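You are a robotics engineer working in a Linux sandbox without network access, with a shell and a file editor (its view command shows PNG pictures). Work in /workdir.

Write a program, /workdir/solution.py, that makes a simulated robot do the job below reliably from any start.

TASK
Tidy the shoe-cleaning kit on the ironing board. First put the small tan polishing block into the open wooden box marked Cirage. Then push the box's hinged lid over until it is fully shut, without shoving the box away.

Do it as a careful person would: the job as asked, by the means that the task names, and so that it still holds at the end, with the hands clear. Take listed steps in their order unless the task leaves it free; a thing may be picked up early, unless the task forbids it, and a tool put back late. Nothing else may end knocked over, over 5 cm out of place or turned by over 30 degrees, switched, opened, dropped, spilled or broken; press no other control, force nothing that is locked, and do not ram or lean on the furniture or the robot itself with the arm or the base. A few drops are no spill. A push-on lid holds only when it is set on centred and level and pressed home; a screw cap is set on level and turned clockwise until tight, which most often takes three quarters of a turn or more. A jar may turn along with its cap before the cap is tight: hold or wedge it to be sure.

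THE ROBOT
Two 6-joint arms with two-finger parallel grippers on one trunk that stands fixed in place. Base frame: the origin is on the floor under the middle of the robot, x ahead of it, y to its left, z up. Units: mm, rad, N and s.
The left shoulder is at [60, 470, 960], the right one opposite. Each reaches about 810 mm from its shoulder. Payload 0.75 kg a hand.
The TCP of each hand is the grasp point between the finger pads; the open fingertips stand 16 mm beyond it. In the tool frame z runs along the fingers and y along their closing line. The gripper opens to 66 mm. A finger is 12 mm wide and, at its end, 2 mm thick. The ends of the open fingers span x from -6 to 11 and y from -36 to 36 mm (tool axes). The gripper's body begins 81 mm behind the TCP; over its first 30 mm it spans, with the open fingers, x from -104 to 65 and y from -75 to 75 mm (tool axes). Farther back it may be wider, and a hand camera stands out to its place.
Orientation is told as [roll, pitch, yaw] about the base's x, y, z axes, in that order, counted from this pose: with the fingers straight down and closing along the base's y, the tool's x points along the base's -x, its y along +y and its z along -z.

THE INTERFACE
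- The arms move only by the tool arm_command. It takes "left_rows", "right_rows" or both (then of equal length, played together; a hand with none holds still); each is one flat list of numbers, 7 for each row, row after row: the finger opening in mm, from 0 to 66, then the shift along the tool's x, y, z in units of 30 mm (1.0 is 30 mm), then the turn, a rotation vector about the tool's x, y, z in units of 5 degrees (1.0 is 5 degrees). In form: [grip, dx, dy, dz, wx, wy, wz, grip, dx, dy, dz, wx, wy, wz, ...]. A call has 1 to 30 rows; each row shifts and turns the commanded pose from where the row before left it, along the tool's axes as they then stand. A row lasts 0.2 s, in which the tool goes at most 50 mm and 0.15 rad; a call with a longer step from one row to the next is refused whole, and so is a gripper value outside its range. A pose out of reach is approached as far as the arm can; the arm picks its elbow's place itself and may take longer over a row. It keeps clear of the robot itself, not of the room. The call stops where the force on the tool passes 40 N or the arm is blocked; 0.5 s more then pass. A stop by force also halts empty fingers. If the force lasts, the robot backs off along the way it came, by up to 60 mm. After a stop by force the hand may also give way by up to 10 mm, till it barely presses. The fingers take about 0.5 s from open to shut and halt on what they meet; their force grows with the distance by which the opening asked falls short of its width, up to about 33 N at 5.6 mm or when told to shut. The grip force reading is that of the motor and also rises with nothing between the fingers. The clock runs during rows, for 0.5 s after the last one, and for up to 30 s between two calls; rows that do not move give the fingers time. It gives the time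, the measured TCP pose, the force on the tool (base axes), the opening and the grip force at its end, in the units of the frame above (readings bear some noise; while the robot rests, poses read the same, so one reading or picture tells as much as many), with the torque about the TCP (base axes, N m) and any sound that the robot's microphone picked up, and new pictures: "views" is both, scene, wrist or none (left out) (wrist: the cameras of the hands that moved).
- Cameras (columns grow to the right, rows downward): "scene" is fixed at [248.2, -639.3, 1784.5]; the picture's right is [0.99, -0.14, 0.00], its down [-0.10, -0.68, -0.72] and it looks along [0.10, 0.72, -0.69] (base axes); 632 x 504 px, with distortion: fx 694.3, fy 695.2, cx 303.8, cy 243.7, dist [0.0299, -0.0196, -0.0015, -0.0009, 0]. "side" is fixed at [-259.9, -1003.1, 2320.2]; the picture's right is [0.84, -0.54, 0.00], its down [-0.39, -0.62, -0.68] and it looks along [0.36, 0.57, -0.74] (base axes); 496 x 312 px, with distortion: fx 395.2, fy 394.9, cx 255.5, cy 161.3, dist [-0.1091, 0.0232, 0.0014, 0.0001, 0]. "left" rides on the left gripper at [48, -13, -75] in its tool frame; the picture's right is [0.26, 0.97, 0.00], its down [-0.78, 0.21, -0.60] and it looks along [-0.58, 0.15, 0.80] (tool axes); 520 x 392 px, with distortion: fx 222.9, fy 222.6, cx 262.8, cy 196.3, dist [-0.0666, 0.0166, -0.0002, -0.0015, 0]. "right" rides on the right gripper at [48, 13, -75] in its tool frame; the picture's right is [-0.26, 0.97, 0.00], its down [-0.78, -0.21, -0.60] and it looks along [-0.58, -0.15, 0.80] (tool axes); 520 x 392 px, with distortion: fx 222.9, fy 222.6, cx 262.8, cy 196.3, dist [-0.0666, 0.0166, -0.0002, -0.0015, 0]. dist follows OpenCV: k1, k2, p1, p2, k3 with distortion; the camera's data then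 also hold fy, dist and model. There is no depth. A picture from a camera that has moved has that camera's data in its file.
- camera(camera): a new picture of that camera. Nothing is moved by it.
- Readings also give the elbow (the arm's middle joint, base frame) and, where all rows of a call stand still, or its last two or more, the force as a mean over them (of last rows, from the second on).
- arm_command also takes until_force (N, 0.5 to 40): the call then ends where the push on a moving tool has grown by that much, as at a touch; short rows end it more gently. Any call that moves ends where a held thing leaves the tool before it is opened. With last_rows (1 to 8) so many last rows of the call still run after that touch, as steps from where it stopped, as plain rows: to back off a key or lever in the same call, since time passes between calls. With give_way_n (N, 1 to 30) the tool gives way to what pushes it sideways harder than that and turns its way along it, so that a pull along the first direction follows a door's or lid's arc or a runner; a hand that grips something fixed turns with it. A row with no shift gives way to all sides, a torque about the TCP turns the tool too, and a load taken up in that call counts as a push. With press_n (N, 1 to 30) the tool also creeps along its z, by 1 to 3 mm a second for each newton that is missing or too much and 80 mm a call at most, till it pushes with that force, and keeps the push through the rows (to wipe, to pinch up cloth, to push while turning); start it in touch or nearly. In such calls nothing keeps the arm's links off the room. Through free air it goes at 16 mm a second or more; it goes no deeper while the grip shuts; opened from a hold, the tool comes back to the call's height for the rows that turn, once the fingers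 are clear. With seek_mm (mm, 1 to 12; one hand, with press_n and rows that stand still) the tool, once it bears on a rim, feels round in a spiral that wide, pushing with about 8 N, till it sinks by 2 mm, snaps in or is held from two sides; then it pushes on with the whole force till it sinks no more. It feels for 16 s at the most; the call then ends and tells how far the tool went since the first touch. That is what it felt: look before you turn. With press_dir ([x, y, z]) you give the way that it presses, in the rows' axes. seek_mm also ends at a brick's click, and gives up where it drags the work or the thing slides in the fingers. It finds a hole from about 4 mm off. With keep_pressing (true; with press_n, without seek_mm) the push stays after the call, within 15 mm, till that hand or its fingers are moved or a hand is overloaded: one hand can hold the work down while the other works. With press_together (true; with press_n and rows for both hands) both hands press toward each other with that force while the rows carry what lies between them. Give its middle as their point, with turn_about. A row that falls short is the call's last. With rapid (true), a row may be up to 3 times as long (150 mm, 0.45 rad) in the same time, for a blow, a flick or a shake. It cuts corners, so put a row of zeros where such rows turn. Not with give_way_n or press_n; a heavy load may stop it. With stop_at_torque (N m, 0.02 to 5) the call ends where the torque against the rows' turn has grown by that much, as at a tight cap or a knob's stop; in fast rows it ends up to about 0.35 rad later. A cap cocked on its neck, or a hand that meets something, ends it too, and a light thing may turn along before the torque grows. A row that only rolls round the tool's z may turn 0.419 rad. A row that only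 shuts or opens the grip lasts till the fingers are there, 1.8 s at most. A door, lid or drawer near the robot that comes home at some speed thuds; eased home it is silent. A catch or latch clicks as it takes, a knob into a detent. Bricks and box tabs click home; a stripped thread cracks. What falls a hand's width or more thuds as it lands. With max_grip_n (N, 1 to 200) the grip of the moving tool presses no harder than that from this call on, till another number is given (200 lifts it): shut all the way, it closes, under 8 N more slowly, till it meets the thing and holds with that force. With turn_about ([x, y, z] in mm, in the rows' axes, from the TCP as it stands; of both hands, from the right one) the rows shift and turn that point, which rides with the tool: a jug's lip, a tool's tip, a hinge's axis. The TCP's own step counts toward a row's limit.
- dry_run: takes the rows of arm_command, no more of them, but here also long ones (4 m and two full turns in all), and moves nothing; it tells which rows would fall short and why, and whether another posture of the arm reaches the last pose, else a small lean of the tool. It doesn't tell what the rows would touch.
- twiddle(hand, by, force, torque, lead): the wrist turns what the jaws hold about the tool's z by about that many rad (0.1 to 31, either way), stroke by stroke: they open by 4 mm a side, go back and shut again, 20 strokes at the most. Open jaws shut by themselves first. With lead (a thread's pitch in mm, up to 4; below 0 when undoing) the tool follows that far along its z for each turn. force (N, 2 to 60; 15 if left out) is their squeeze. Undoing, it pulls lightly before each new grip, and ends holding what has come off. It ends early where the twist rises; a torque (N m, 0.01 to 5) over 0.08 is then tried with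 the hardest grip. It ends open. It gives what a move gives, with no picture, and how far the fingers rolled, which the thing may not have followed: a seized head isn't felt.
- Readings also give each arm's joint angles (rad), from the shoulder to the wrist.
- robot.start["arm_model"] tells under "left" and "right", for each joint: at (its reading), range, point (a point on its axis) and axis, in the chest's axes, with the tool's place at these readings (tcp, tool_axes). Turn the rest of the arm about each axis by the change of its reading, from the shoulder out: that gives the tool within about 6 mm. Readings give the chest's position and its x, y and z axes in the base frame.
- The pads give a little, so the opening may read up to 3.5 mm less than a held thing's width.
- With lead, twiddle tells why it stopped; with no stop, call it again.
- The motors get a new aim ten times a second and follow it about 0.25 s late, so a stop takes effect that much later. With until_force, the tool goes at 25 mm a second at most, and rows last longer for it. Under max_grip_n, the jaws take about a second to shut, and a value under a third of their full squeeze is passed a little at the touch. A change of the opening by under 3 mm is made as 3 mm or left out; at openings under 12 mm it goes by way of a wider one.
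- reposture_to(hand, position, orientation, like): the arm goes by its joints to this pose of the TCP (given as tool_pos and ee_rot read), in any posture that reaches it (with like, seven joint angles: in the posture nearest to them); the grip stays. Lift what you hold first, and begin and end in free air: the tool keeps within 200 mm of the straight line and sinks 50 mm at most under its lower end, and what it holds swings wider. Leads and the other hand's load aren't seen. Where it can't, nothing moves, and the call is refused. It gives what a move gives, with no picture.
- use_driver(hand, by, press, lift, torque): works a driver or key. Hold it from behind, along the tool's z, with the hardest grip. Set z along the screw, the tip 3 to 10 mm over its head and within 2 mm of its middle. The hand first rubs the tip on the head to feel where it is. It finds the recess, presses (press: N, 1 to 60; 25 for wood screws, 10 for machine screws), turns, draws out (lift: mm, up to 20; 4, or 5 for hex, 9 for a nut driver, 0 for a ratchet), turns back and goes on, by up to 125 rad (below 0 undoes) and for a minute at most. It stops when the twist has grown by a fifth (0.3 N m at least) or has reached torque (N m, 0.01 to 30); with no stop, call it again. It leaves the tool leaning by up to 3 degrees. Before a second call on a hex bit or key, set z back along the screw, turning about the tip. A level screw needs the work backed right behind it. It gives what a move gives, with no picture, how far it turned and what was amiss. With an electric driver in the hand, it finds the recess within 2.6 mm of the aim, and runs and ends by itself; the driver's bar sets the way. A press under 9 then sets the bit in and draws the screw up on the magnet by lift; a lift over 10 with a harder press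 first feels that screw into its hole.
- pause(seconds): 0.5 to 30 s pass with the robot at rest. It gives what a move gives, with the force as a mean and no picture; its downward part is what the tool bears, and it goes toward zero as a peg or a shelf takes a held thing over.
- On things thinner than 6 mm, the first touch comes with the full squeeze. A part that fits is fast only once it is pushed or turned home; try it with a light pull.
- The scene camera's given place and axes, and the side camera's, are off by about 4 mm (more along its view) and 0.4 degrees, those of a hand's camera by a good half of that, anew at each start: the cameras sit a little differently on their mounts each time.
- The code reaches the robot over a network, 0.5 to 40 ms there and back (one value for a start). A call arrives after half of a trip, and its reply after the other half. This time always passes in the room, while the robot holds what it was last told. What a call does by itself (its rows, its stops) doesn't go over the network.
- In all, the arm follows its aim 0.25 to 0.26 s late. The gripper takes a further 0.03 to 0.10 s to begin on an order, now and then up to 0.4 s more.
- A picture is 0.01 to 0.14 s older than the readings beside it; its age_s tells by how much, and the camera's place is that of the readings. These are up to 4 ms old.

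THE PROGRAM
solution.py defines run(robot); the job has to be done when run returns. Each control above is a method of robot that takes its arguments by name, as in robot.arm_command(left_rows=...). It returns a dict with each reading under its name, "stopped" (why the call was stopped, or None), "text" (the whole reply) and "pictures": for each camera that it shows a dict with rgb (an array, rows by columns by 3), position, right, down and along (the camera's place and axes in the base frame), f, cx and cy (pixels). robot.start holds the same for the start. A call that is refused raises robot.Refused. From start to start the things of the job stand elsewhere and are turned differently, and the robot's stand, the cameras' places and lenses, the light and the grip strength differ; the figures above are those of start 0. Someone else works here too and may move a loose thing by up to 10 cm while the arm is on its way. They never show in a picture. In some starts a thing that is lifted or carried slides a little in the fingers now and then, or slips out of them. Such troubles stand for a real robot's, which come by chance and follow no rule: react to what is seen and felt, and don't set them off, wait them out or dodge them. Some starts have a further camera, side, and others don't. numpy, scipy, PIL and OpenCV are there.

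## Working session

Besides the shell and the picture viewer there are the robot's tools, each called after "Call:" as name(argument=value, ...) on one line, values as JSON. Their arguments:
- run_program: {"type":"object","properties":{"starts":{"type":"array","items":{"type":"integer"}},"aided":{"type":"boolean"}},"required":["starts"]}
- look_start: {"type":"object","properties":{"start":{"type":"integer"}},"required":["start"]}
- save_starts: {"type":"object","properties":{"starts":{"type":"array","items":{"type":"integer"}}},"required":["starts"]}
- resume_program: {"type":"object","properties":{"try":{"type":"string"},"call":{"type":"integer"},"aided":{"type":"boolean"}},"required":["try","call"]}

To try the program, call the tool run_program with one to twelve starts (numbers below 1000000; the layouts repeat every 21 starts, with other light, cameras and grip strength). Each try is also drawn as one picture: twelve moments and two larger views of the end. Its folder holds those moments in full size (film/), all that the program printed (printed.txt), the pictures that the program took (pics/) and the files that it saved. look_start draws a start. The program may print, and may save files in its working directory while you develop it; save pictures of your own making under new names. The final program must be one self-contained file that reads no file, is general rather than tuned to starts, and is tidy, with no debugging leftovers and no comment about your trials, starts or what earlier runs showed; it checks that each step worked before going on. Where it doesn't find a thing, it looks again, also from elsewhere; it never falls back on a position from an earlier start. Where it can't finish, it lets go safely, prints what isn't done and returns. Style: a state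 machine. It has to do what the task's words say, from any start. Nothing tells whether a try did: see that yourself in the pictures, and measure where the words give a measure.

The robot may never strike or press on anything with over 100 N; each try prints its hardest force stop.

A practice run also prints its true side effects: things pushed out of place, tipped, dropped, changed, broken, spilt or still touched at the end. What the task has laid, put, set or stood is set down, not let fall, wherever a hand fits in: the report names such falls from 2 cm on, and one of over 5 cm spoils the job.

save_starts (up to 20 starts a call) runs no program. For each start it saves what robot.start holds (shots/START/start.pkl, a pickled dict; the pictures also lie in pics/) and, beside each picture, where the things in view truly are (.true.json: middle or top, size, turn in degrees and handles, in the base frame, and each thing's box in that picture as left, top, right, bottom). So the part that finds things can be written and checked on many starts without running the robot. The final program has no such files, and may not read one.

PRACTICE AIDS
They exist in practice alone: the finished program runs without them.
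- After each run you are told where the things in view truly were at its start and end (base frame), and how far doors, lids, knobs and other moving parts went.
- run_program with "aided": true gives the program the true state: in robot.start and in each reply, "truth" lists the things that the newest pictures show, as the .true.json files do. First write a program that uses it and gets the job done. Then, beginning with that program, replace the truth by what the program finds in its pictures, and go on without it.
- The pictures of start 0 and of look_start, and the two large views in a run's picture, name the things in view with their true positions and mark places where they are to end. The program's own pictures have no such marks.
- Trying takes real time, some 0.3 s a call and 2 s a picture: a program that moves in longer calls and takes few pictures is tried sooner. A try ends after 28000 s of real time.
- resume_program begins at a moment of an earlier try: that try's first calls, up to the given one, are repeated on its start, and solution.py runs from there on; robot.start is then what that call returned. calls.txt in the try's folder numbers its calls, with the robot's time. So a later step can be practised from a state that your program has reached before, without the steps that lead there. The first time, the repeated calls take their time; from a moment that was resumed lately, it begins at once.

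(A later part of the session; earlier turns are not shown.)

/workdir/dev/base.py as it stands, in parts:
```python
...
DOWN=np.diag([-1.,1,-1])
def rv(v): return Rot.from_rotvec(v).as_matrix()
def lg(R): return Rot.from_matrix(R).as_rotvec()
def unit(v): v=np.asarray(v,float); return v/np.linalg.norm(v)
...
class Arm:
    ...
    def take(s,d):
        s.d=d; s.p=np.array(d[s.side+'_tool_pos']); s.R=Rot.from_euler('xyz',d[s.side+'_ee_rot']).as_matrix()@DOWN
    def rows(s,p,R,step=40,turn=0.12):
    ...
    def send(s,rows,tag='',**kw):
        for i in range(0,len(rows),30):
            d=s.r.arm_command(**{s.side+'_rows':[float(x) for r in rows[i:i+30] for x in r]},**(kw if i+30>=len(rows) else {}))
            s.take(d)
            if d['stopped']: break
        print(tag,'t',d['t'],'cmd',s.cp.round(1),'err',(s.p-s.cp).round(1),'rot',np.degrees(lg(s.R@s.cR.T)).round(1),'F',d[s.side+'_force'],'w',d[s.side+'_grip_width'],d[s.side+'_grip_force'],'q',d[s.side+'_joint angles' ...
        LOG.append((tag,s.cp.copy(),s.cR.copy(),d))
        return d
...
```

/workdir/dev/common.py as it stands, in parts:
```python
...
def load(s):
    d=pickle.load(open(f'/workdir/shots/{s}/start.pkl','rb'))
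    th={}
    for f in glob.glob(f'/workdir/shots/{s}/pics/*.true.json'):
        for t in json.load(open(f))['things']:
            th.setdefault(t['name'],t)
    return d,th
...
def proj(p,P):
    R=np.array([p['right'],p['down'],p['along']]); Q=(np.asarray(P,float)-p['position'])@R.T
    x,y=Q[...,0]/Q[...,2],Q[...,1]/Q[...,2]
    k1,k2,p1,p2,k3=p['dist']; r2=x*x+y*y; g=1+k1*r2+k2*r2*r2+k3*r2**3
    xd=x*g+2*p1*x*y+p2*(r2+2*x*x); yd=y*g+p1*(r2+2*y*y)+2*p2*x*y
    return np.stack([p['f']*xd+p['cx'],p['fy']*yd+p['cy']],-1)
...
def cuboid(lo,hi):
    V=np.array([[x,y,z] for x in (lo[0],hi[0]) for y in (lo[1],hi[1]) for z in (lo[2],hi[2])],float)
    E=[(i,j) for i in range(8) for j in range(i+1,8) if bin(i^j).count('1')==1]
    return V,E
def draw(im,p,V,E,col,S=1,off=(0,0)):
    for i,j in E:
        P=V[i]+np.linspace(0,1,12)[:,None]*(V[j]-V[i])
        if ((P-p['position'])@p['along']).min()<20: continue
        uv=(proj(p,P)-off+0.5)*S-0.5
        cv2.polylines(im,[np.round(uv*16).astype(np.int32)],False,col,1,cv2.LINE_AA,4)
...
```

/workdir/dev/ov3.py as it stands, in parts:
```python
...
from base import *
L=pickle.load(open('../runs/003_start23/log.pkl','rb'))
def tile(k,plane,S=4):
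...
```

```bash
cd /workdir/dev; cat > col2.py <<'EOF'
from common import *
import sys
from scipy.special import expit as sg
def feats(rgb):
    l=np.log(cv2.GaussianBlur(rgb.astype(np.float32),(0,0),0.8)+6)
    L,a,b=l.mean(2),l[...,0]-l[...,1],l[...,1]-l[...,2]
    return L,a,b
def white(L,a,b):
    m=(L>np.percentile(L,60))&(L<5.5)
    H,ea,eb=np.histogram2d(a[m],b[m],bins=80,range=[[-.4,.4],[-.4,.4]])
    H=cv2.GaussianBlur(H,(0,0),1.5); i,j=np.unravel_index(H.argmax(),H.shape)
    a0,b0=ea[i]+.005,eb[j]+.005
    k=m&(np.hypot(a-a0,b-b0)<0.03)
    return np.median(L[k]),a0,b0
ims=[]
for s,c in eval(sys.argv[1]):
    d,th=load(s); p=d['pictures'][c]
    L,a,b=feats(p['rgb']); w=white(L,a,b); print(s,c,np.round(w,2))
    L,a,b=L-w[0],a-w[1],b-w[2]
    tan=sg((b-0.125)/0.02)*sg((b-0.8*a-0.03)/0.025)*sg((a+0.06)/0.03)
    im=np.hstack([p['rgb'][:,:,::-1],np.dstack([tan*255,tan*255,np.clip(tan*255+80*sg((-a-0.09)/0.02),0,255)]).astype(np.uint8)])
    ims.append(cv2.resize(im,(1000,400),interpolation=cv2.INTER_AREA))
cv2.imwrite('o.png',np.vstack([np.hstack(ims[i:i+2]) for i in range(0,len(ims),2)]))
EOF
python3 col2.py "[(0,'scene'),(2,'side'),(17,'scene'),(18,'scene'),(20,'scene'),(23,'scene'),(9,'left'),(15,'left'),(18,'left'),(7,'right')]"
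```

```text
0 scene [4.68 0.09 0.12]
2 side [5.43 0.08 0.12]
17 scene [ 5.36 -0.18 -0.04]
18 scene [5.15 0.05 0.09]
20 scene [5.34 0.06 0.12]
23 scene [5.4  0.05 0.08]
9 left [5.31 0.05 0.05]
15 left [4.92 0.05 0.09]
18 left [5.15 0.12 0.16]
7 right [5.21 0.08 0.08]
```

View /workdir/dev/o.png

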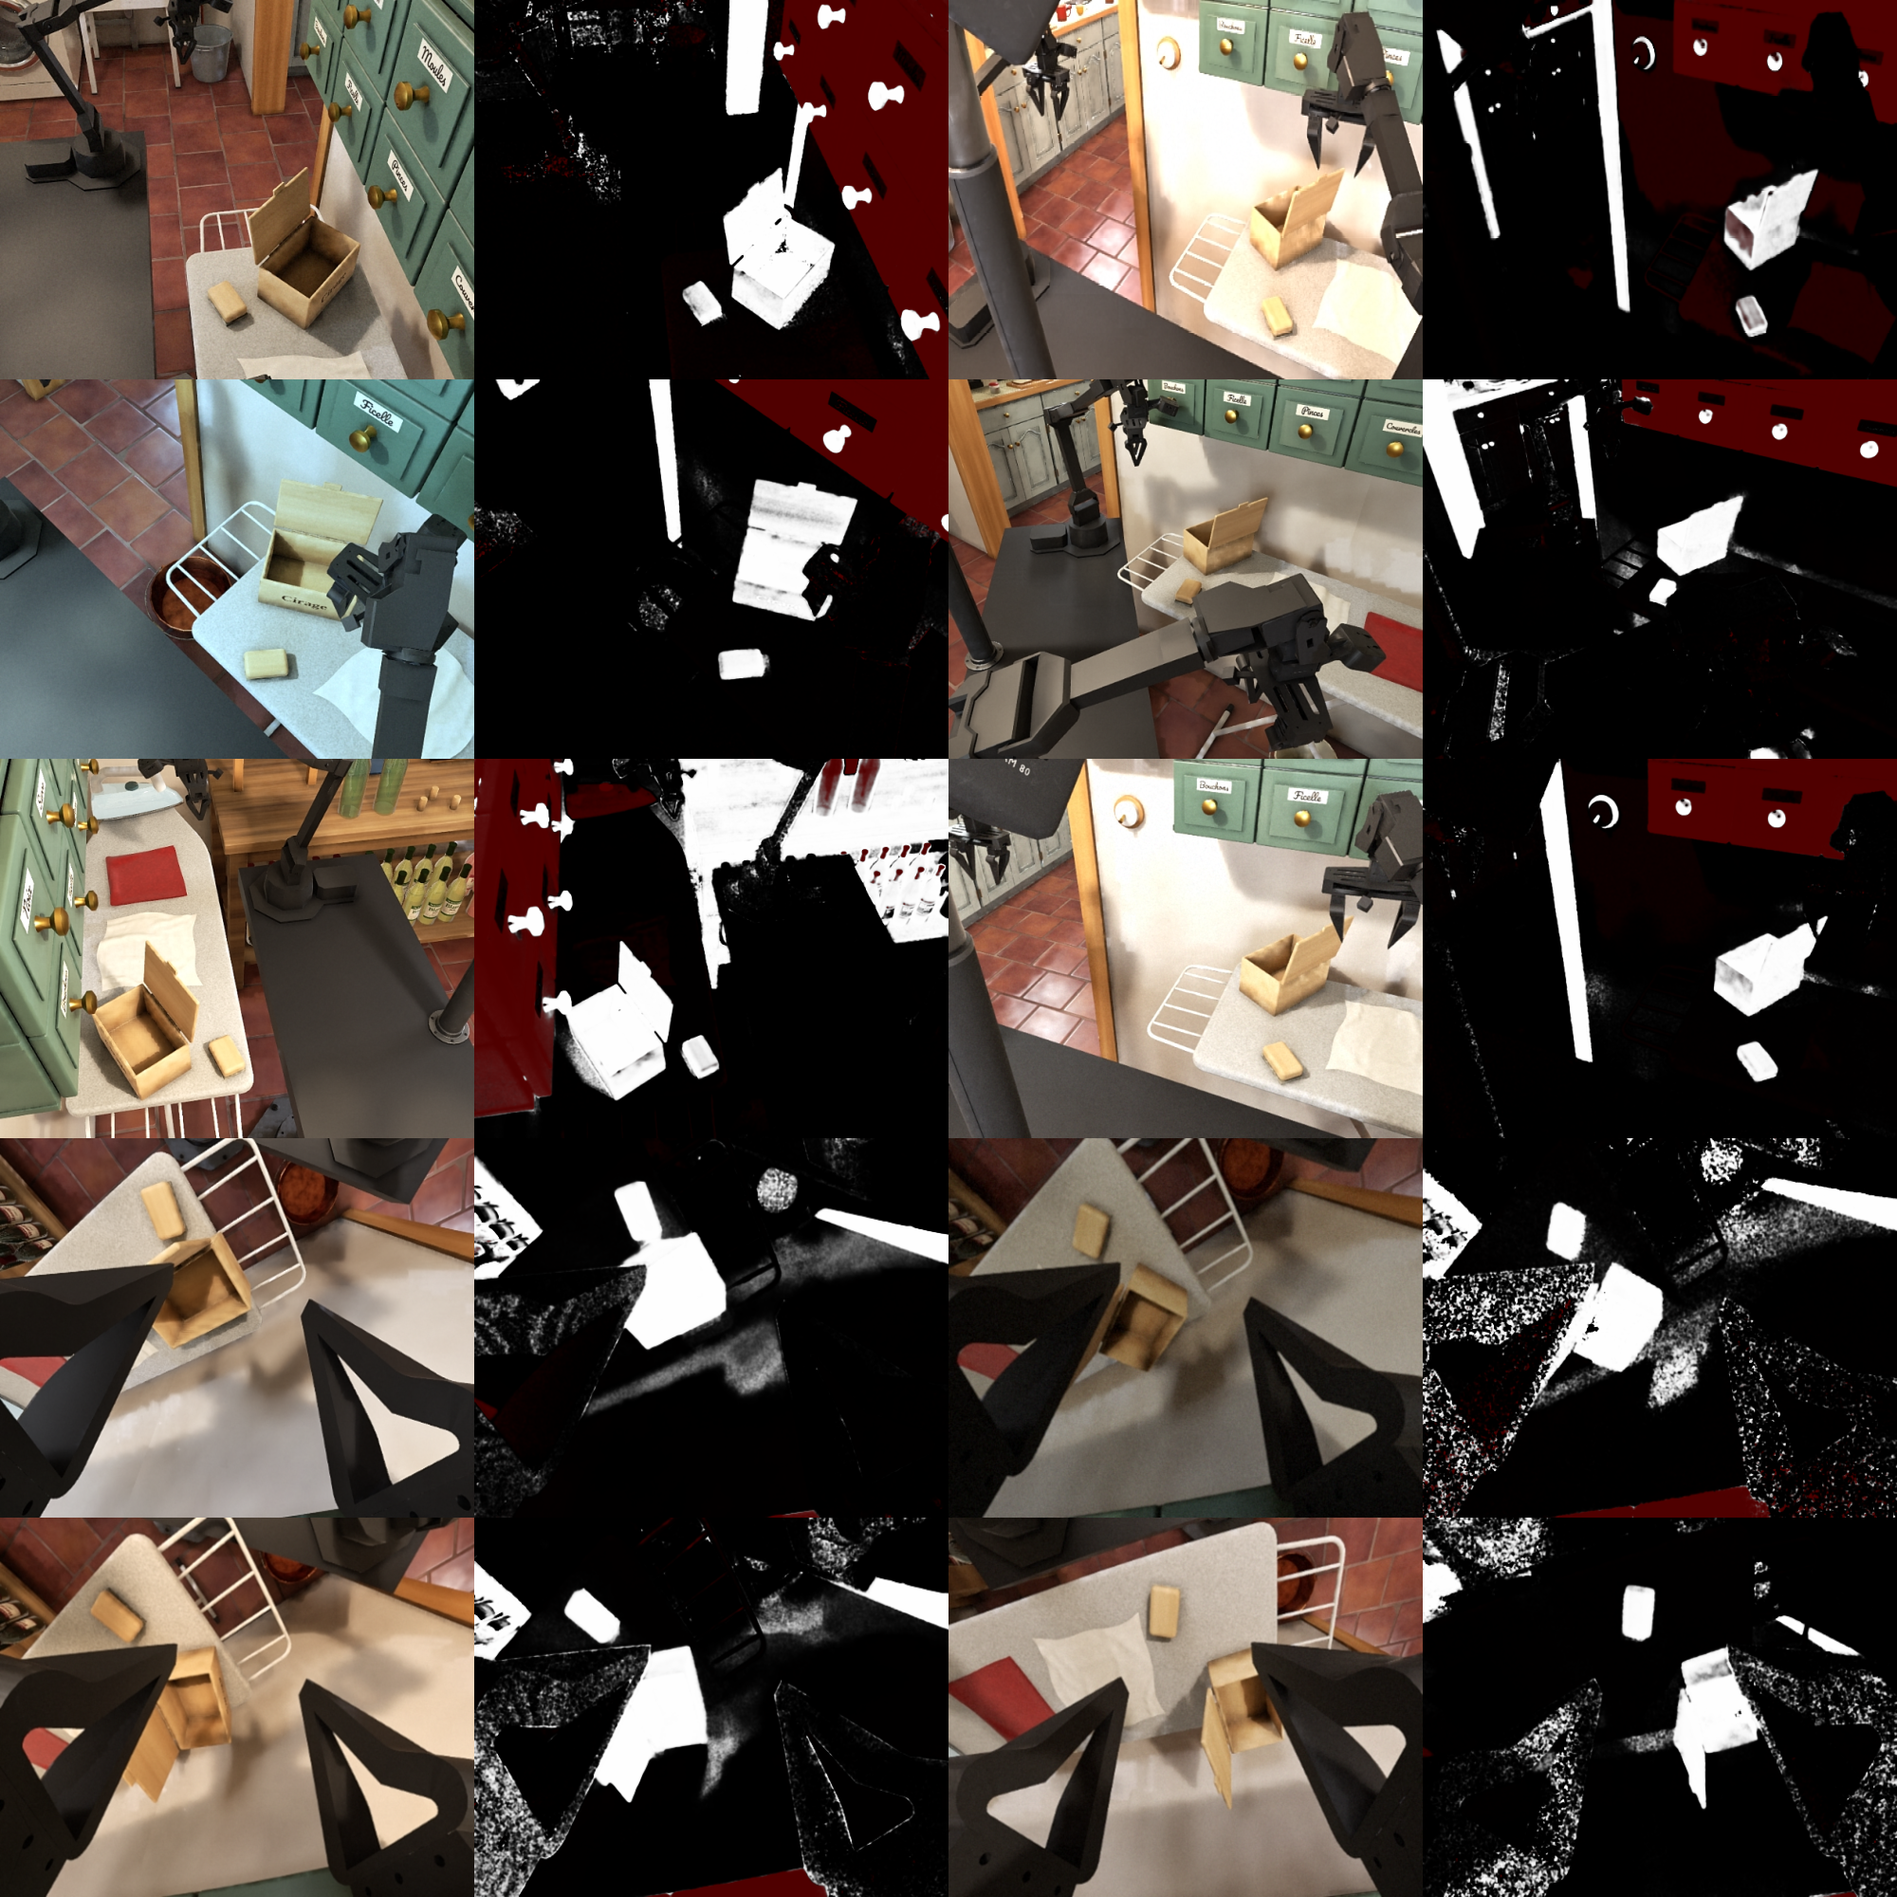

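```bash
cd /workdir/dev; cat > fk.py <<'EOF'
from common import *
from base import *
def fk(m,q):
    R=np.eye(3); t=np.zeros(3)
    for i in range(7):
        a=np.array(m['axis'][i]); 
        if np.linalg.norm(a)<.5: continue
        p=np.array(m['point'][i]); Ri=rv(unit(a)*(q[i]-m['at'][i])); t=t+R@(p-Ri@p); R=R@Ri
    return R@m['tcp']+t+[0,0,960],R@np.array(m['tool_axes']).T
for run,s,side in (('003_start23',23,'right'),('004_start16',16,'left')):
    d0,_=load(s); m=d0['arm_model'][side]
    print(np.array(m['point']).round(1).tolist(),m['axis'],m['at'],m['tcp'])
    for tag,cp,cR,d in pickle.load(open(f'../runs/{run}/log.pkl','rb'))[::3]:
        p,R=fk(m,d[side+'_joint angles']); Rm=Rot.from_euler('xyz',d[side+'_ee_rot']).as_matrix()@DOWN
        print(tag,(p-d[side+'_tool_pos']).round(1),np.degrees(lg(R@Rm.T)).round(2),d.get('heard'))
print([d.get('heard') for _,_,_,d in pickle.load(open(f'../runs/004_start16/log.pkl','rb'))])
def tile(s,cam,side,plane,S=4,W=120,cz=-110):
    d,_=load(s); p=d['pictures'][cam]
    P=np.array(d[side+'_tool_pos']); R=Rot.from_euler('xyz',d[side+'_ee_rot']).as_matrix()@DOWN
    print((unit(P+R@[0,0,-80]-p['position'])@R).round(2))
    c=proj(p,P+R@[0,0,cz]); off=np.round(c-W).astype(int)
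    M=np.array([[S,0,-(off[0]-0.5)*S-0.5],[0,S,-(off[1]-0.5)*S-0.5]],float)
    im=cv2.warpAffine(p['rgb'][:,:,::-1].copy(),M,(2*W*S,2*W*S),flags=cv2.INTER_CUBIC)
    im=(255*(im/255.)**0.6).astype(np.uint8)
    e=np.eye(3)[plane]
    for u in range(-140,141,20):
        V=np.array([e*u+[0,0,20],e*u+[0,0,-240]])@R.T+P; draw(im,p,V,[(0,1)],(0,255,0) if u%100 else (0,0,255),S,off)
        cv2.putText(im,str(u),tuple(((proj(p,V[0])-off)*S).astype(int)+[-10,15]),0,0.45,(255,0,0),1)
    for z in range(-240,21,20):
        V=np.array([e*-140+[0,0,z],e*140+[0,0,z]])@R.T+P; draw(im,p,V,[(0,1)],(0,255,0) if z%100 else (0,0,255),S,off)
        cv2.putText(im,str(z),tuple(((proj(p,V[0])-off)*S).astype(int)),0,0.45,(255,0,0),1)
    return im
cv2.imwrite('o.png',np.hstack([tile(2,'scene','right',0),tile(7,'scene','right',0)]))
EOF
python3 fk.py
```

```text
[[60.0, -470.0, -48.1], [60.0, -470.0, 0.0], [60.0, -470.0, 0.0], [52.1, -475.6, 305.7], [194.6, -374.3, 402.9], [265.8, -323.7, 451.5], [264.9, -324.1, 346.8]] [[0.0, 0.0, 1.0], [-0.5794, 0.815, 0.0], [0.0, 0.0, 0.0], [-0.5794, 0.815, 0.0], [0.7123, 0.5064, 0.4861], [-0.5805, 0.8143, 0.0024], [-0.0091, -0.0036, -1.0]] [0.61802, -0.22742, 0.0, 1.29067, 0.00279, 2.08794, 0.61662] [264.1, -324.4, 251.8]
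m0 [ 0.1 -0.2  0.1] [-0.02 -0.09 -0.05] None
open-45 [ 0.  -0.1 -0.2] [-0.1   0.03  0.02] None
shut-90 [-0.1 -0.1  0.3] [ 0.05  0.01 -0.04] None
down [0.5 0.1 0. ] [ 0.03 -0.07  0.  ] None
still [ 0.3 -0.4 -0.3] [-0.08 -0.03  0.  ] None
[10, 0, 0] [ 0.1 -0.1 -0.5] [-0.06  0.05  0.01] None
[0, -10, 0] [-0.1 -0.2  0.1] [-0.02  0.04 -0.01] None
[3, 0, 0] [0.1 0.3 0.1] [ 0.05  0.07 -0.  ] None
[0, 0, 3] [-0.   0.   0.5] [ 0.04 -0.09 -0.06] None
[[60.0, 470.0, -48.0], [60.0, 470.0, 0.0], [60.0, 470.0, 0.0], [109.7, 412.9, 296.3], [222.2, 283.8, 399.7], [278.4, 219.3, 451.4], [277.6, 219.8, 346.7]] [[0.0, 0.0, -1.0], [0.754, 0.6569, 0.0], [0.0, 0.0, 0.0], [0.754, 0.6569, 0.0], [-0.5623, 0.6454, -0.5169], [0.7549, 0.6558, -0.0025], [0.0079, -0.0053, 1.0]] [0.85416, 0.05411, 0.0, 0.97337, 0.00279, 2.12319, 0.85242] [276.9, 220.4, 251.7]
a [0.1 0.  0.3] [-0.02 -0.03  0.13] None
ang104 [-0.2  0.3 -0.5] [-0.03  0.11  0.05] None
ang86 [ 0.  -0.2 -0.5] [ 0.02  0.03 -0.01] None
ang68 [0.3 0.1 0.4] [-0.03 -0.07 -0.  ] None
ang40 [-0.2 -0.2  0.7] [-0.06 -0.09 -0.06] None
ang10 [0.4 0.7 0.9] [-0.06 -0.05  0.01] None
ang-3 [-0.   0.1 -0.2] [0.08 0.03 0.01] None
[None, None, None, None, None, None, None, None, None, None, None, 'thud', None, None, None, None, None, None, None, None]
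[ 0.19 -0.96  0.22]
[ 0.02 -0.93  0.37]
```

View /workdir/dev/o.png

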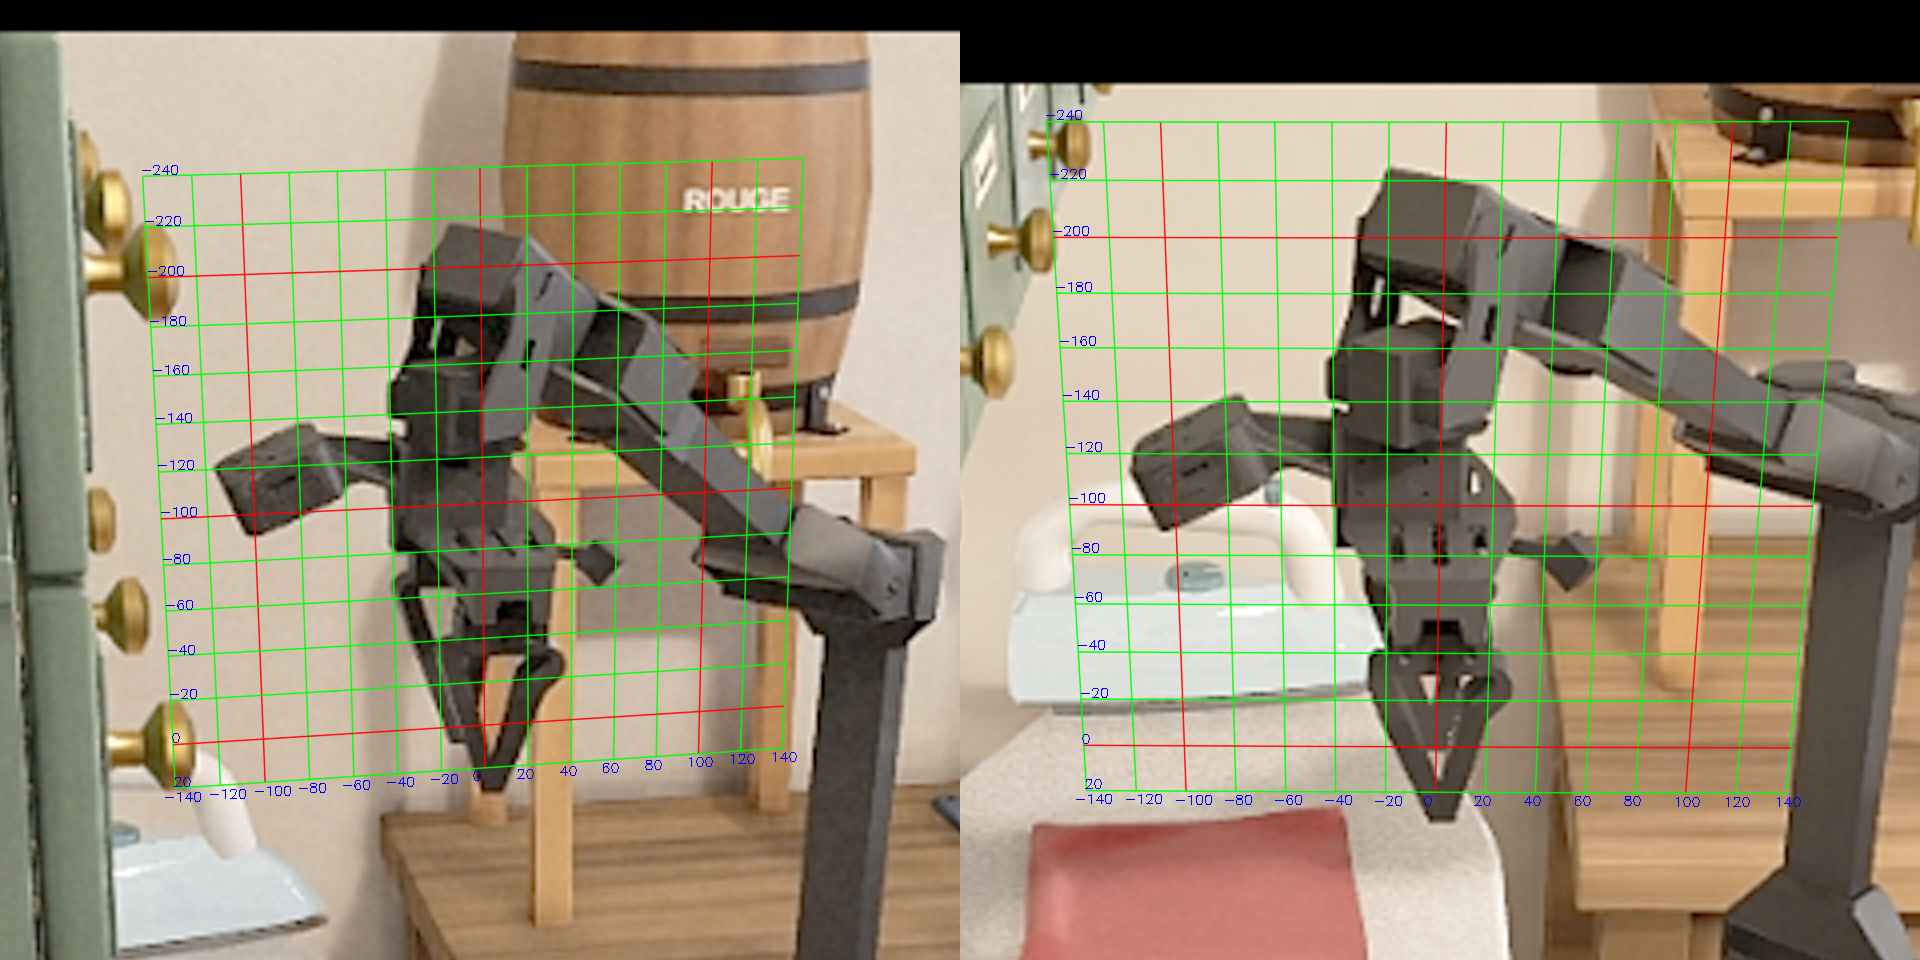

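```bash
mkdir -p /workdir/dev/src; cd /workdir/dev/src; cat > a_head.py <<'EOF'
"""Put the polishing block into the Cirage box, then push the box's lid shut.

Known shapes (box, block, board, wall cabinet) are fitted to the pictures, the arm's paths are
optimised against them, and the hand camera tells where the hand truly is. Units: mm, rad.
"""
import itertools
from collections import namedtuple

import cv2
import numpy as np
from scipy.optimize import minimize
from scipy.spatial.transform import Rotation
from scipy.special import expit

rad = np.radians

# ---------------------------------------------------------------------------- geometry


def turn(vector):
    return Rotation.from_rotvec(vector).as_matrix()


def turn_vector(matrix):
    return Rotation.from_matrix(matrix).as_rotvec()


def unit(vector):
    vector = np.asarray(vector, float)
    return vector / np.maximum(np.linalg.norm(vector, axis=-1, keepdims=True), 1e-9)


def frame(rotation=np.eye(3), origin=(0, 0, 0)):
    """Rigid transform(s) as 4 x 4 matrices."""
    rotation, origin = np.asarray(rotation, float), np.asarray(origin, float)
    out = np.zeros(np.broadcast_shapes(rotation.shape[:-2], origin.shape[:-1]) + (4, 4))
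    out[..., :3, :3], out[..., :3, 3], out[..., 3, 3] = rotation, origin, 1
    return out


def shifted(x=0.0, y=0.0, z=0.0):
    return frame(origin=(x, y, z))


def inverse(pose):
    back = np.swapaxes(pose[..., :3, :3], -1, -2)
    return frame(back, -(back @ pose[..., :3, 3:])[..., 0])


def apply(pose, points):
    """Points (n x 3) under one pose, or under each of many poses."""
    return np.asarray(points, float) @ np.swapaxes(pose[..., :3, :3], -1, -2) + pose[..., None, :3, 3]


def nudged(pose, six):
    """The pose turned about its own origin by six[3:] and shifted by six[:3], in base axes."""
    return frame(turn(six[3:]) @ pose[:3, :3], pose[:3, 3] + six[:3])


def difference(pose, other):
    """The six numbers that nudge other onto pose."""
    return np.r_[pose[:3, 3] - other[:3, 3], turn_vector(pose[:3, :3] @ other[:3, :3].T)]


def grid(*axes):
    return np.array(list(itertools.product(*axes)), float)


def standing(place):
    """Pose(s) on the board's top for (x, y, yaw)."""
    place = np.asarray(place, float)
    up = np.array([0.0, 0.0, 1.0])
    return frame(turn(place[..., 2:3] * up), place[..., :3] * (1, 1, 0) + BOARD_TOP * up)


class Cuboid(namedtuple("Cuboid", "pose half")):
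    @classmethod
    def between(cls, low, high):
        low, high = np.array(low, float), np.array(high, float)
        return cls(frame(origin=(low + high) / 2), (high - low) / 2)

    def at(self, pose):
        return Cuboid(pose @ self.pose, self.half)

    def corners(self):
        return apply(self.pose, grid(*[(-h, h) for h in self.half]))

    def edges(self):
        corners = self.corners()
        return [(corners[i], corners[i + bit]) for i in range(8) for bit in (1, 2, 4) if not i & bit]


# ---------------------------------------------------------------------------- the things' shapes

BOARD_TOP = 879.0

# Box frame: origin under its middle, x along the hinge, y toward the hinge.
BOX_HALF_X, BOX_HALF_Y, BOX_HEIGHT, BOX_WALL = 90.0, 60.0, 100.0, 7.0
BOX_BODY = Cuboid.between((-BOX_HALF_X, -BOX_HALF_Y, 0), (BOX_HALF_X, BOX_HALF_Y, BOX_HEIGHT))
BOX_INSIDE = Cuboid.between((BOX_WALL - BOX_HALF_X, BOX_WALL - BOX_HALF_Y, BOX_WALL),
                            (BOX_HALF_X - BOX_WALL, BOX_HALF_Y - BOX_WALL, BOX_HEIGHT))
BOX_WALLS = [Cuboid(shifted(side * (BOX_HALF_X - BOX_WALL / 2), 0, BOX_HEIGHT / 2),
                    np.array([BOX_WALL / 2, BOX_HALF_Y, BOX_HEIGHT / 2])) for side in (-1, 1)]
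BOX_WALLS += [Cuboid(shifted(0, side * (BOX_HALF_Y - BOX_WALL / 2), BOX_HEIGHT / 2),
                     np.array([BOX_HALF_X, BOX_WALL / 2, BOX_HEIGHT / 2])) for side in (-1, 1)]
BOX_FLOOR = Cuboid.between((-BOX_HALF_X, -BOX_HALF_Y, -20), (BOX_HALF_X, BOX_HALF_Y, BOX_WALL))

# Lid frame: origin on the hinge; the shut lid lies along -y with its outer face up.
LID_THICK, LID_OPEN = 7.0, rad(100)
LID = Cuboid.between((-BOX_HALF_X, -121, 0), (BOX_HALF_X, -1, LID_THICK))
LID_TAB = Cuboid.between((-18, -134, 2), (18, -121, LID_THICK))


def lid_frame(angle):
    """The lid's pose(s) in the box frame."""
    return frame(turn(np.multiply.outer(angle, (-1.0, 0, 0))), (0, BOX_HALF_Y + 1, BOX_HEIGHT))


# Block frame: origin at its middle, x along its length, the felt toward -z.
BLOCK_HALF = np.array([40.0, 25.0, 16.0])

# Room frame: origin on the board's top at the middle of its square end, x toward the wall.
BOARD = Cuboid.between((-190, -1100, -30), (190, 0, 0))
IRON_REST = Cuboid.between((-155, 0, -45), (155, 132, -8))
CABINET_FRONT, CABINET_LOW, CABINET_END = 83.0, 358.0, 152.0
FURNITURE = [
    Cuboid.between((CABINET_FRONT - 2, -1400, CABINET_LOW), (400, CABINET_END, 900)),
    Cuboid.between((CABINET_FRONT - 40, -1400, 412), (400, 76, 900)),   # the drawers' knobs
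    Cuboid.between((40, CABINET_END, 560), (400, 700, 1200)),           # the cupboard beside it
    Cuboid.between((290, -1400, -900), (600, 700, 1200)),               # the wall
    Cuboid.between((240, 320, 275), (400, 410, 365)),                   # the light switch
]
EOF
cat > d_kin.py <<'EOF'


# ---------------------------------------------------------------------------- the arm's model

FINGER_TIP = 16.0       # how far the fingertips stand beyond the TCP
GRIP_OPEN = 66.0


def hand_spheres(opening, camera_y):
    """Spheres (x, y, z, radius) that fill the gripper, in the tool frame; the two tips come first."""
    finger = [(1, 1, 13, 3)] + [(x * side + 1, y, z, r) for side in (-1, 1) for x, y, z, r in (
        (3.5, 1, 13.5, 2.5), (5, 3, 5, 4), (7, 6, -5, 5), (9, 9, -17, 7), (12, 13, -31, 10),
        (14, 15, -46, 11), (9, 16, -62, 11))]
    spheres = [(x, side * (y + opening / 2), z, r) for x, y, z, r in finger for side in (-1, 1)]
    spheres += [(x, y, -82, 11) for x in (-8, 8) for y in np.linspace(-65, 65, 9)]
    spheres += [(x, y, -92, 11) for x in (-26, 21) for y in (-30, -10, 10, 30)]
    spheres += [(-18, 0, -110, 23), (2, 0, -112, 21), (-52, 0, -121, 15)]
    spheres += [(x, y, z, 17) for x, z in ((-99, -111), (-78, -120)) for y in (-9, 9)]
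    spheres += [(54, camera_y, -80, 12), (38, camera_y, -82, 6)]
    return np.array(spheres, float)


class ArmModel:
    """Kinematics of one arm and the spheres that stand for its links."""

    def __init__(self, start, side):
        model = start["arm_model"][side]
        self.side = side
        self.joints = [i for i, axis in enumerate(model["axis"]) if np.any(axis)]
        chest = frame(np.array(start["chest axes"]).T, start["chest position"])
        self.rest = np.array(model["at"])[self.joints]
        self.limits = np.array(model["range"])[self.joints] + (0.13, -0.13)
        self.points = apply(chest, np.array(model["point"])[self.joints])
        self.axes = unit(np.array(model["axis"])[self.joints] @ chest[:3, :3].T)
        self.rest_tool = chest @ frame(Rotation.from_matrix(np.array(model["tool_axes"]).T).as_matrix(), model["tcp"])
        self.crosses = np.array([np.cross(np.eye(3), axis) for axis in self.axes])
        self.shoulder, elbow, wrist = self.points[[1, 2, 4]]
        self.upper, self.fore = np.linalg.norm(elbow - self.shoulder), np.linalg.norm(wrist - elbow)
        self.hand_length = np.linalg.norm(self.rest_tool[:3, 3] - wrist)
        self.camera = apply(inverse(self.rest_tool), [start["pictures"][side]["position"]])[0]
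        self.link_spheres = self._link_spheres()

    def _link_spheres(self):
        """(link, centre at rest, radius) for the upper arm, the forearm and the wrist."""
        shoulder, elbow, wrist = self.points[[1, 2, 4]]
        back, along = unit(elbow - wrist), self.rest_tool[:3, 2]
        outward = unit(-back + along * (back @ along))
        spheres = [(1, shoulder + part * (elbow - shoulder), 45) for part in (0.3, 0.55, 0.8)]
        for side in (-1, 1):
            spheres += [(2, wrist + reach * back + side * wide * self.axes[2], radius) for reach, wide, radius in (
                (110, 8, 20), (140, 8, 17), (170, 8, 17), (200, 8, 17), (230, 16, 22), (265, 30, 25), (300, 30, 28))]
            spheres += [(3, wrist + reach * back + side * 16 * self.axes[4], 23) for reach in (3, 28, 53, 78)]
            spheres += [(4, wrist + reach * along + side * 20 * self.axes[4], 18) for reach in (28, 54)]
        spheres += [(4, wrist + 50 * along + 18 * outward, 24)]
        return spheres

    def body(self, opening, held=None):
        """(links, centres at rest, radii) of all spheres, the hand's first; held is the block's pose in the hand."""
        hand = hand_spheres(opening, self.camera[1])
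        if held is not None:
            hand = np.vstack([hand, np.c_[apply(held, BLOCK_SPHERES[:, :3]), BLOCK_SPHERES[:, 3]]])
        links, centres, radii = zip(*self.link_spheres)
        return (np.r_[np.full(len(hand), 5), links], np.vstack([apply(self.rest_tool, hand[:, :3]), centres]),
                np.r_[hand[:, 3], radii])

    def links(self, q):
        """How each link has moved from its rest pose: n x 6 x 4 x 4 for n postures."""
        change = (np.atleast_2d(q) - self.rest)[..., None, None]
        turns = np.eye(3) + np.sin(change) * self.crosses + (1 - np.cos(change)) * (self.crosses @ self.crosses)
        moves = frame(turns, self.points - (turns @ self.points[..., None])[..., 0])
        for joint in range(1, 6):
            moves[:, joint] = moves[:, joint - 1] @ moves[:, joint]
        return moves

    def tool(self, q):
        poses = self.links(q)[:, 5] @ self.rest_tool
        return poses if np.ndim(q) == 2 else poses[0]

    def hinges(self, links):
        """Each joint's axis and a point on it."""
        turns = links[..., :3, :3]
        return (turns @ self.axes[..., None])[..., 0], (turns @ self.points[..., None])[..., 0] + links[..., :3, 3]

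    def solve(self, poses):
        """Postures (elbow up, wrist bent as at rest) for tool poses, and which of them are in reach."""
        def angle_about(axis, start, end):
            dot = lambda a, b: np.sum(a * b, axis=-1)
            return np.arctan2(dot(axis, np.cross(start, end)), dot(start, end) - dot(axis, start) * dot(axis, end))

        def align(joint, at_rest, wanted):
            moved = self.links(q)[:, joint, :3, :3]
            q[:, joint] += angle_about(moved @ self.axes[joint], moved @ at_rest, wanted)

        q = np.tile(self.rest, (len(poses), 1))
        wrist = poses[:, :3, 3] - self.hand_length * poses[:, :3, 2] - self.shoulder
        span = np.linalg.norm(wrist, axis=1, keepdims=True)
        cosine = (span ** 2 + self.upper ** 2 - self.fore ** 2) / (2 * span * self.upper)
        line = wrist / span
        elbow = self.upper * (np.clip(cosine, -1, 1) * line
                              + np.sqrt(np.clip(1 - cosine ** 2, 0, 1)) * unit((0, 0, 1) - line * line[:, 2:]))
        align(0, self.points[4] - self.shoulder, wrist)
        align(1, self.points[2] - self.shoulder, elbow)
        align(2, self.points[4] - self.points[2], wrist - elbow)
        align(3, self.rest_tool[:3, 2], poses[:, :3, 2])
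        align(4, self.rest_tool[:3, 2], poses[:, :3, 2])
        align(5, self.rest_tool[:3, 0], poses[:, :3, 0])
        q[:, [3, 5]] = (q[:, [3, 5]] + np.pi) % (2 * np.pi) - np.pi
        low, high = self.bounds()
        return q, (cosine[:, 0] < 1) & np.all((q > low) & (q < high), axis=1)

    def bounds(self):
        """Joint ranges that keep the elbow and the wrist bent, away from their singular postures."""
        low, high = self.limits.T.copy()
        low[2] = max(low[2], 0.55)
        low[4] = 0.3
        low[3], high[3] = -2.2, 2.2
        return low, high


BLOCK_SPHERES = np.array([(x, y, z, 7) for x in np.linspace(-33, 33, 5) for y in (-18, 0, 18) for z in (-9, 9)
                          if abs(x) > 30 or y], float)


def distances(cuboid, points):
    """Signed distances of points (n x m x 3) from a cuboid, which may have one pose for each n."""
    local = (points - cuboid.pose[..., None, :3, 3]) @ cuboid.pose[..., :3, :3]
    beyond = np.abs(local) - cuboid.half
    return np.linalg.norm(np.maximum(beyond, 0), axis=-1) + np.minimum(beyond.max(axis=-1), 0)
EOF
cd ..; cat > t_kin.py <<'EOF'
exec(open('src/a_head.py').read()+open('src/d_kin.py').read())
import common as C
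for s,side in ((0,'left'),(2,'right'),(16,'left')):
    d,th=C.load(s); m=ArmModel(d,side)
    lo,hi=m.bounds(); q=np.random.default_rng(0).uniform(lo,hi,(2000,6)); q[:,1]=np.clip(q[:,1],-0.3,1)
    T=m.tool(q); q2,ok=m.solve(T); T2=m.tool(q2)
    print(ok.mean(),np.abs(T2-T)[ok][:,:3,3].max(),np.abs(T2-T)[ok][:,:3,:3].max(),np.median(np.abs(q2-q).max(1)),m.camera,m.upper,m.fore,m.hand_length)
    for e in (0.2,0.3,0.4,0.55,0.7):
        qq=m.rest.copy(); qq[2]=e; print(e,np.linalg.norm(m.hinges(m.links(qq))[1][0,4]-m.shoulder).round(),end='; ')
    print()
# overlay spheres
ims=[]
for s,cam,side in ((2,'scene','right'),(7,'scene','right'),(19,'scene','left'),(18,'scene','right')):
    d,th=C.load(s); m=ArmModel(d,side); p=d['pictures'][cam]
    links,cen,r=m.body(66); S=3
    im=cv2.resize(p['rgb'][:,:,::-1].copy(),None,fx=S,fy=S,interpolation=cv2.INTER_CUBIC); im=(255*(im/255.)**0.6).astype(np.uint8)
    uv=C.proj(p,cen)*S; z=(cen-p['position'])@p['along']
    for u,rr in zip(uv,r*p['f']/z*S): cv2.circle(im,tuple(u.round().astype(int)),int(rr),(0,255,0),1,cv2.LINE_AA)
    c=np.clip(uv[links>=2].mean(0)*0.5+uv[links==2].mean(0)*0.5-480,0,[632*S-960,504*S-960]).astype(int)
    ims.append(im[c[1]:c[1]+960,c[0]:c[0]+960])
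cv2.imwrite('o.png',np.vstack([np.hstack(ims[:2]),np.hstack(ims[2:])]))
EOF
python3 t_kin.py
```

```text
1.0 0.4016234142561075 0.0015785774111192336 0.0010704881882396267 [ 48.26268873 -12.3790588  -75.26673754] 305.8802706942702 300.07000849801705 199.80092592378062
0.2 606.0; 0.3 605.0; 0.4 603.0; 0.55 596.0; 0.7 587.0; 
0.936 0.25562053846078925 0.0016464403831718127 0.0013202844714947926 [ 48.62771949  12.06013079 -74.75225086] 305.8253750827855 300.0140371306068 199.80845827976148
0.2 606.0; 0.3 605.0; 0.4 603.0; 0.55 596.0; 0.7 587.0; 
0.884 0.2929420383733259 0.001664007109506406 0.0013932131418076255 [ 47.4046814  -13.41028746 -75.43706232] 305.8172493499998 299.994433281686 199.70866280659916
0.2 606.0; 0.3 605.0; 0.4 603.0; 0.55 596.0; 0.7 587.0; 
```

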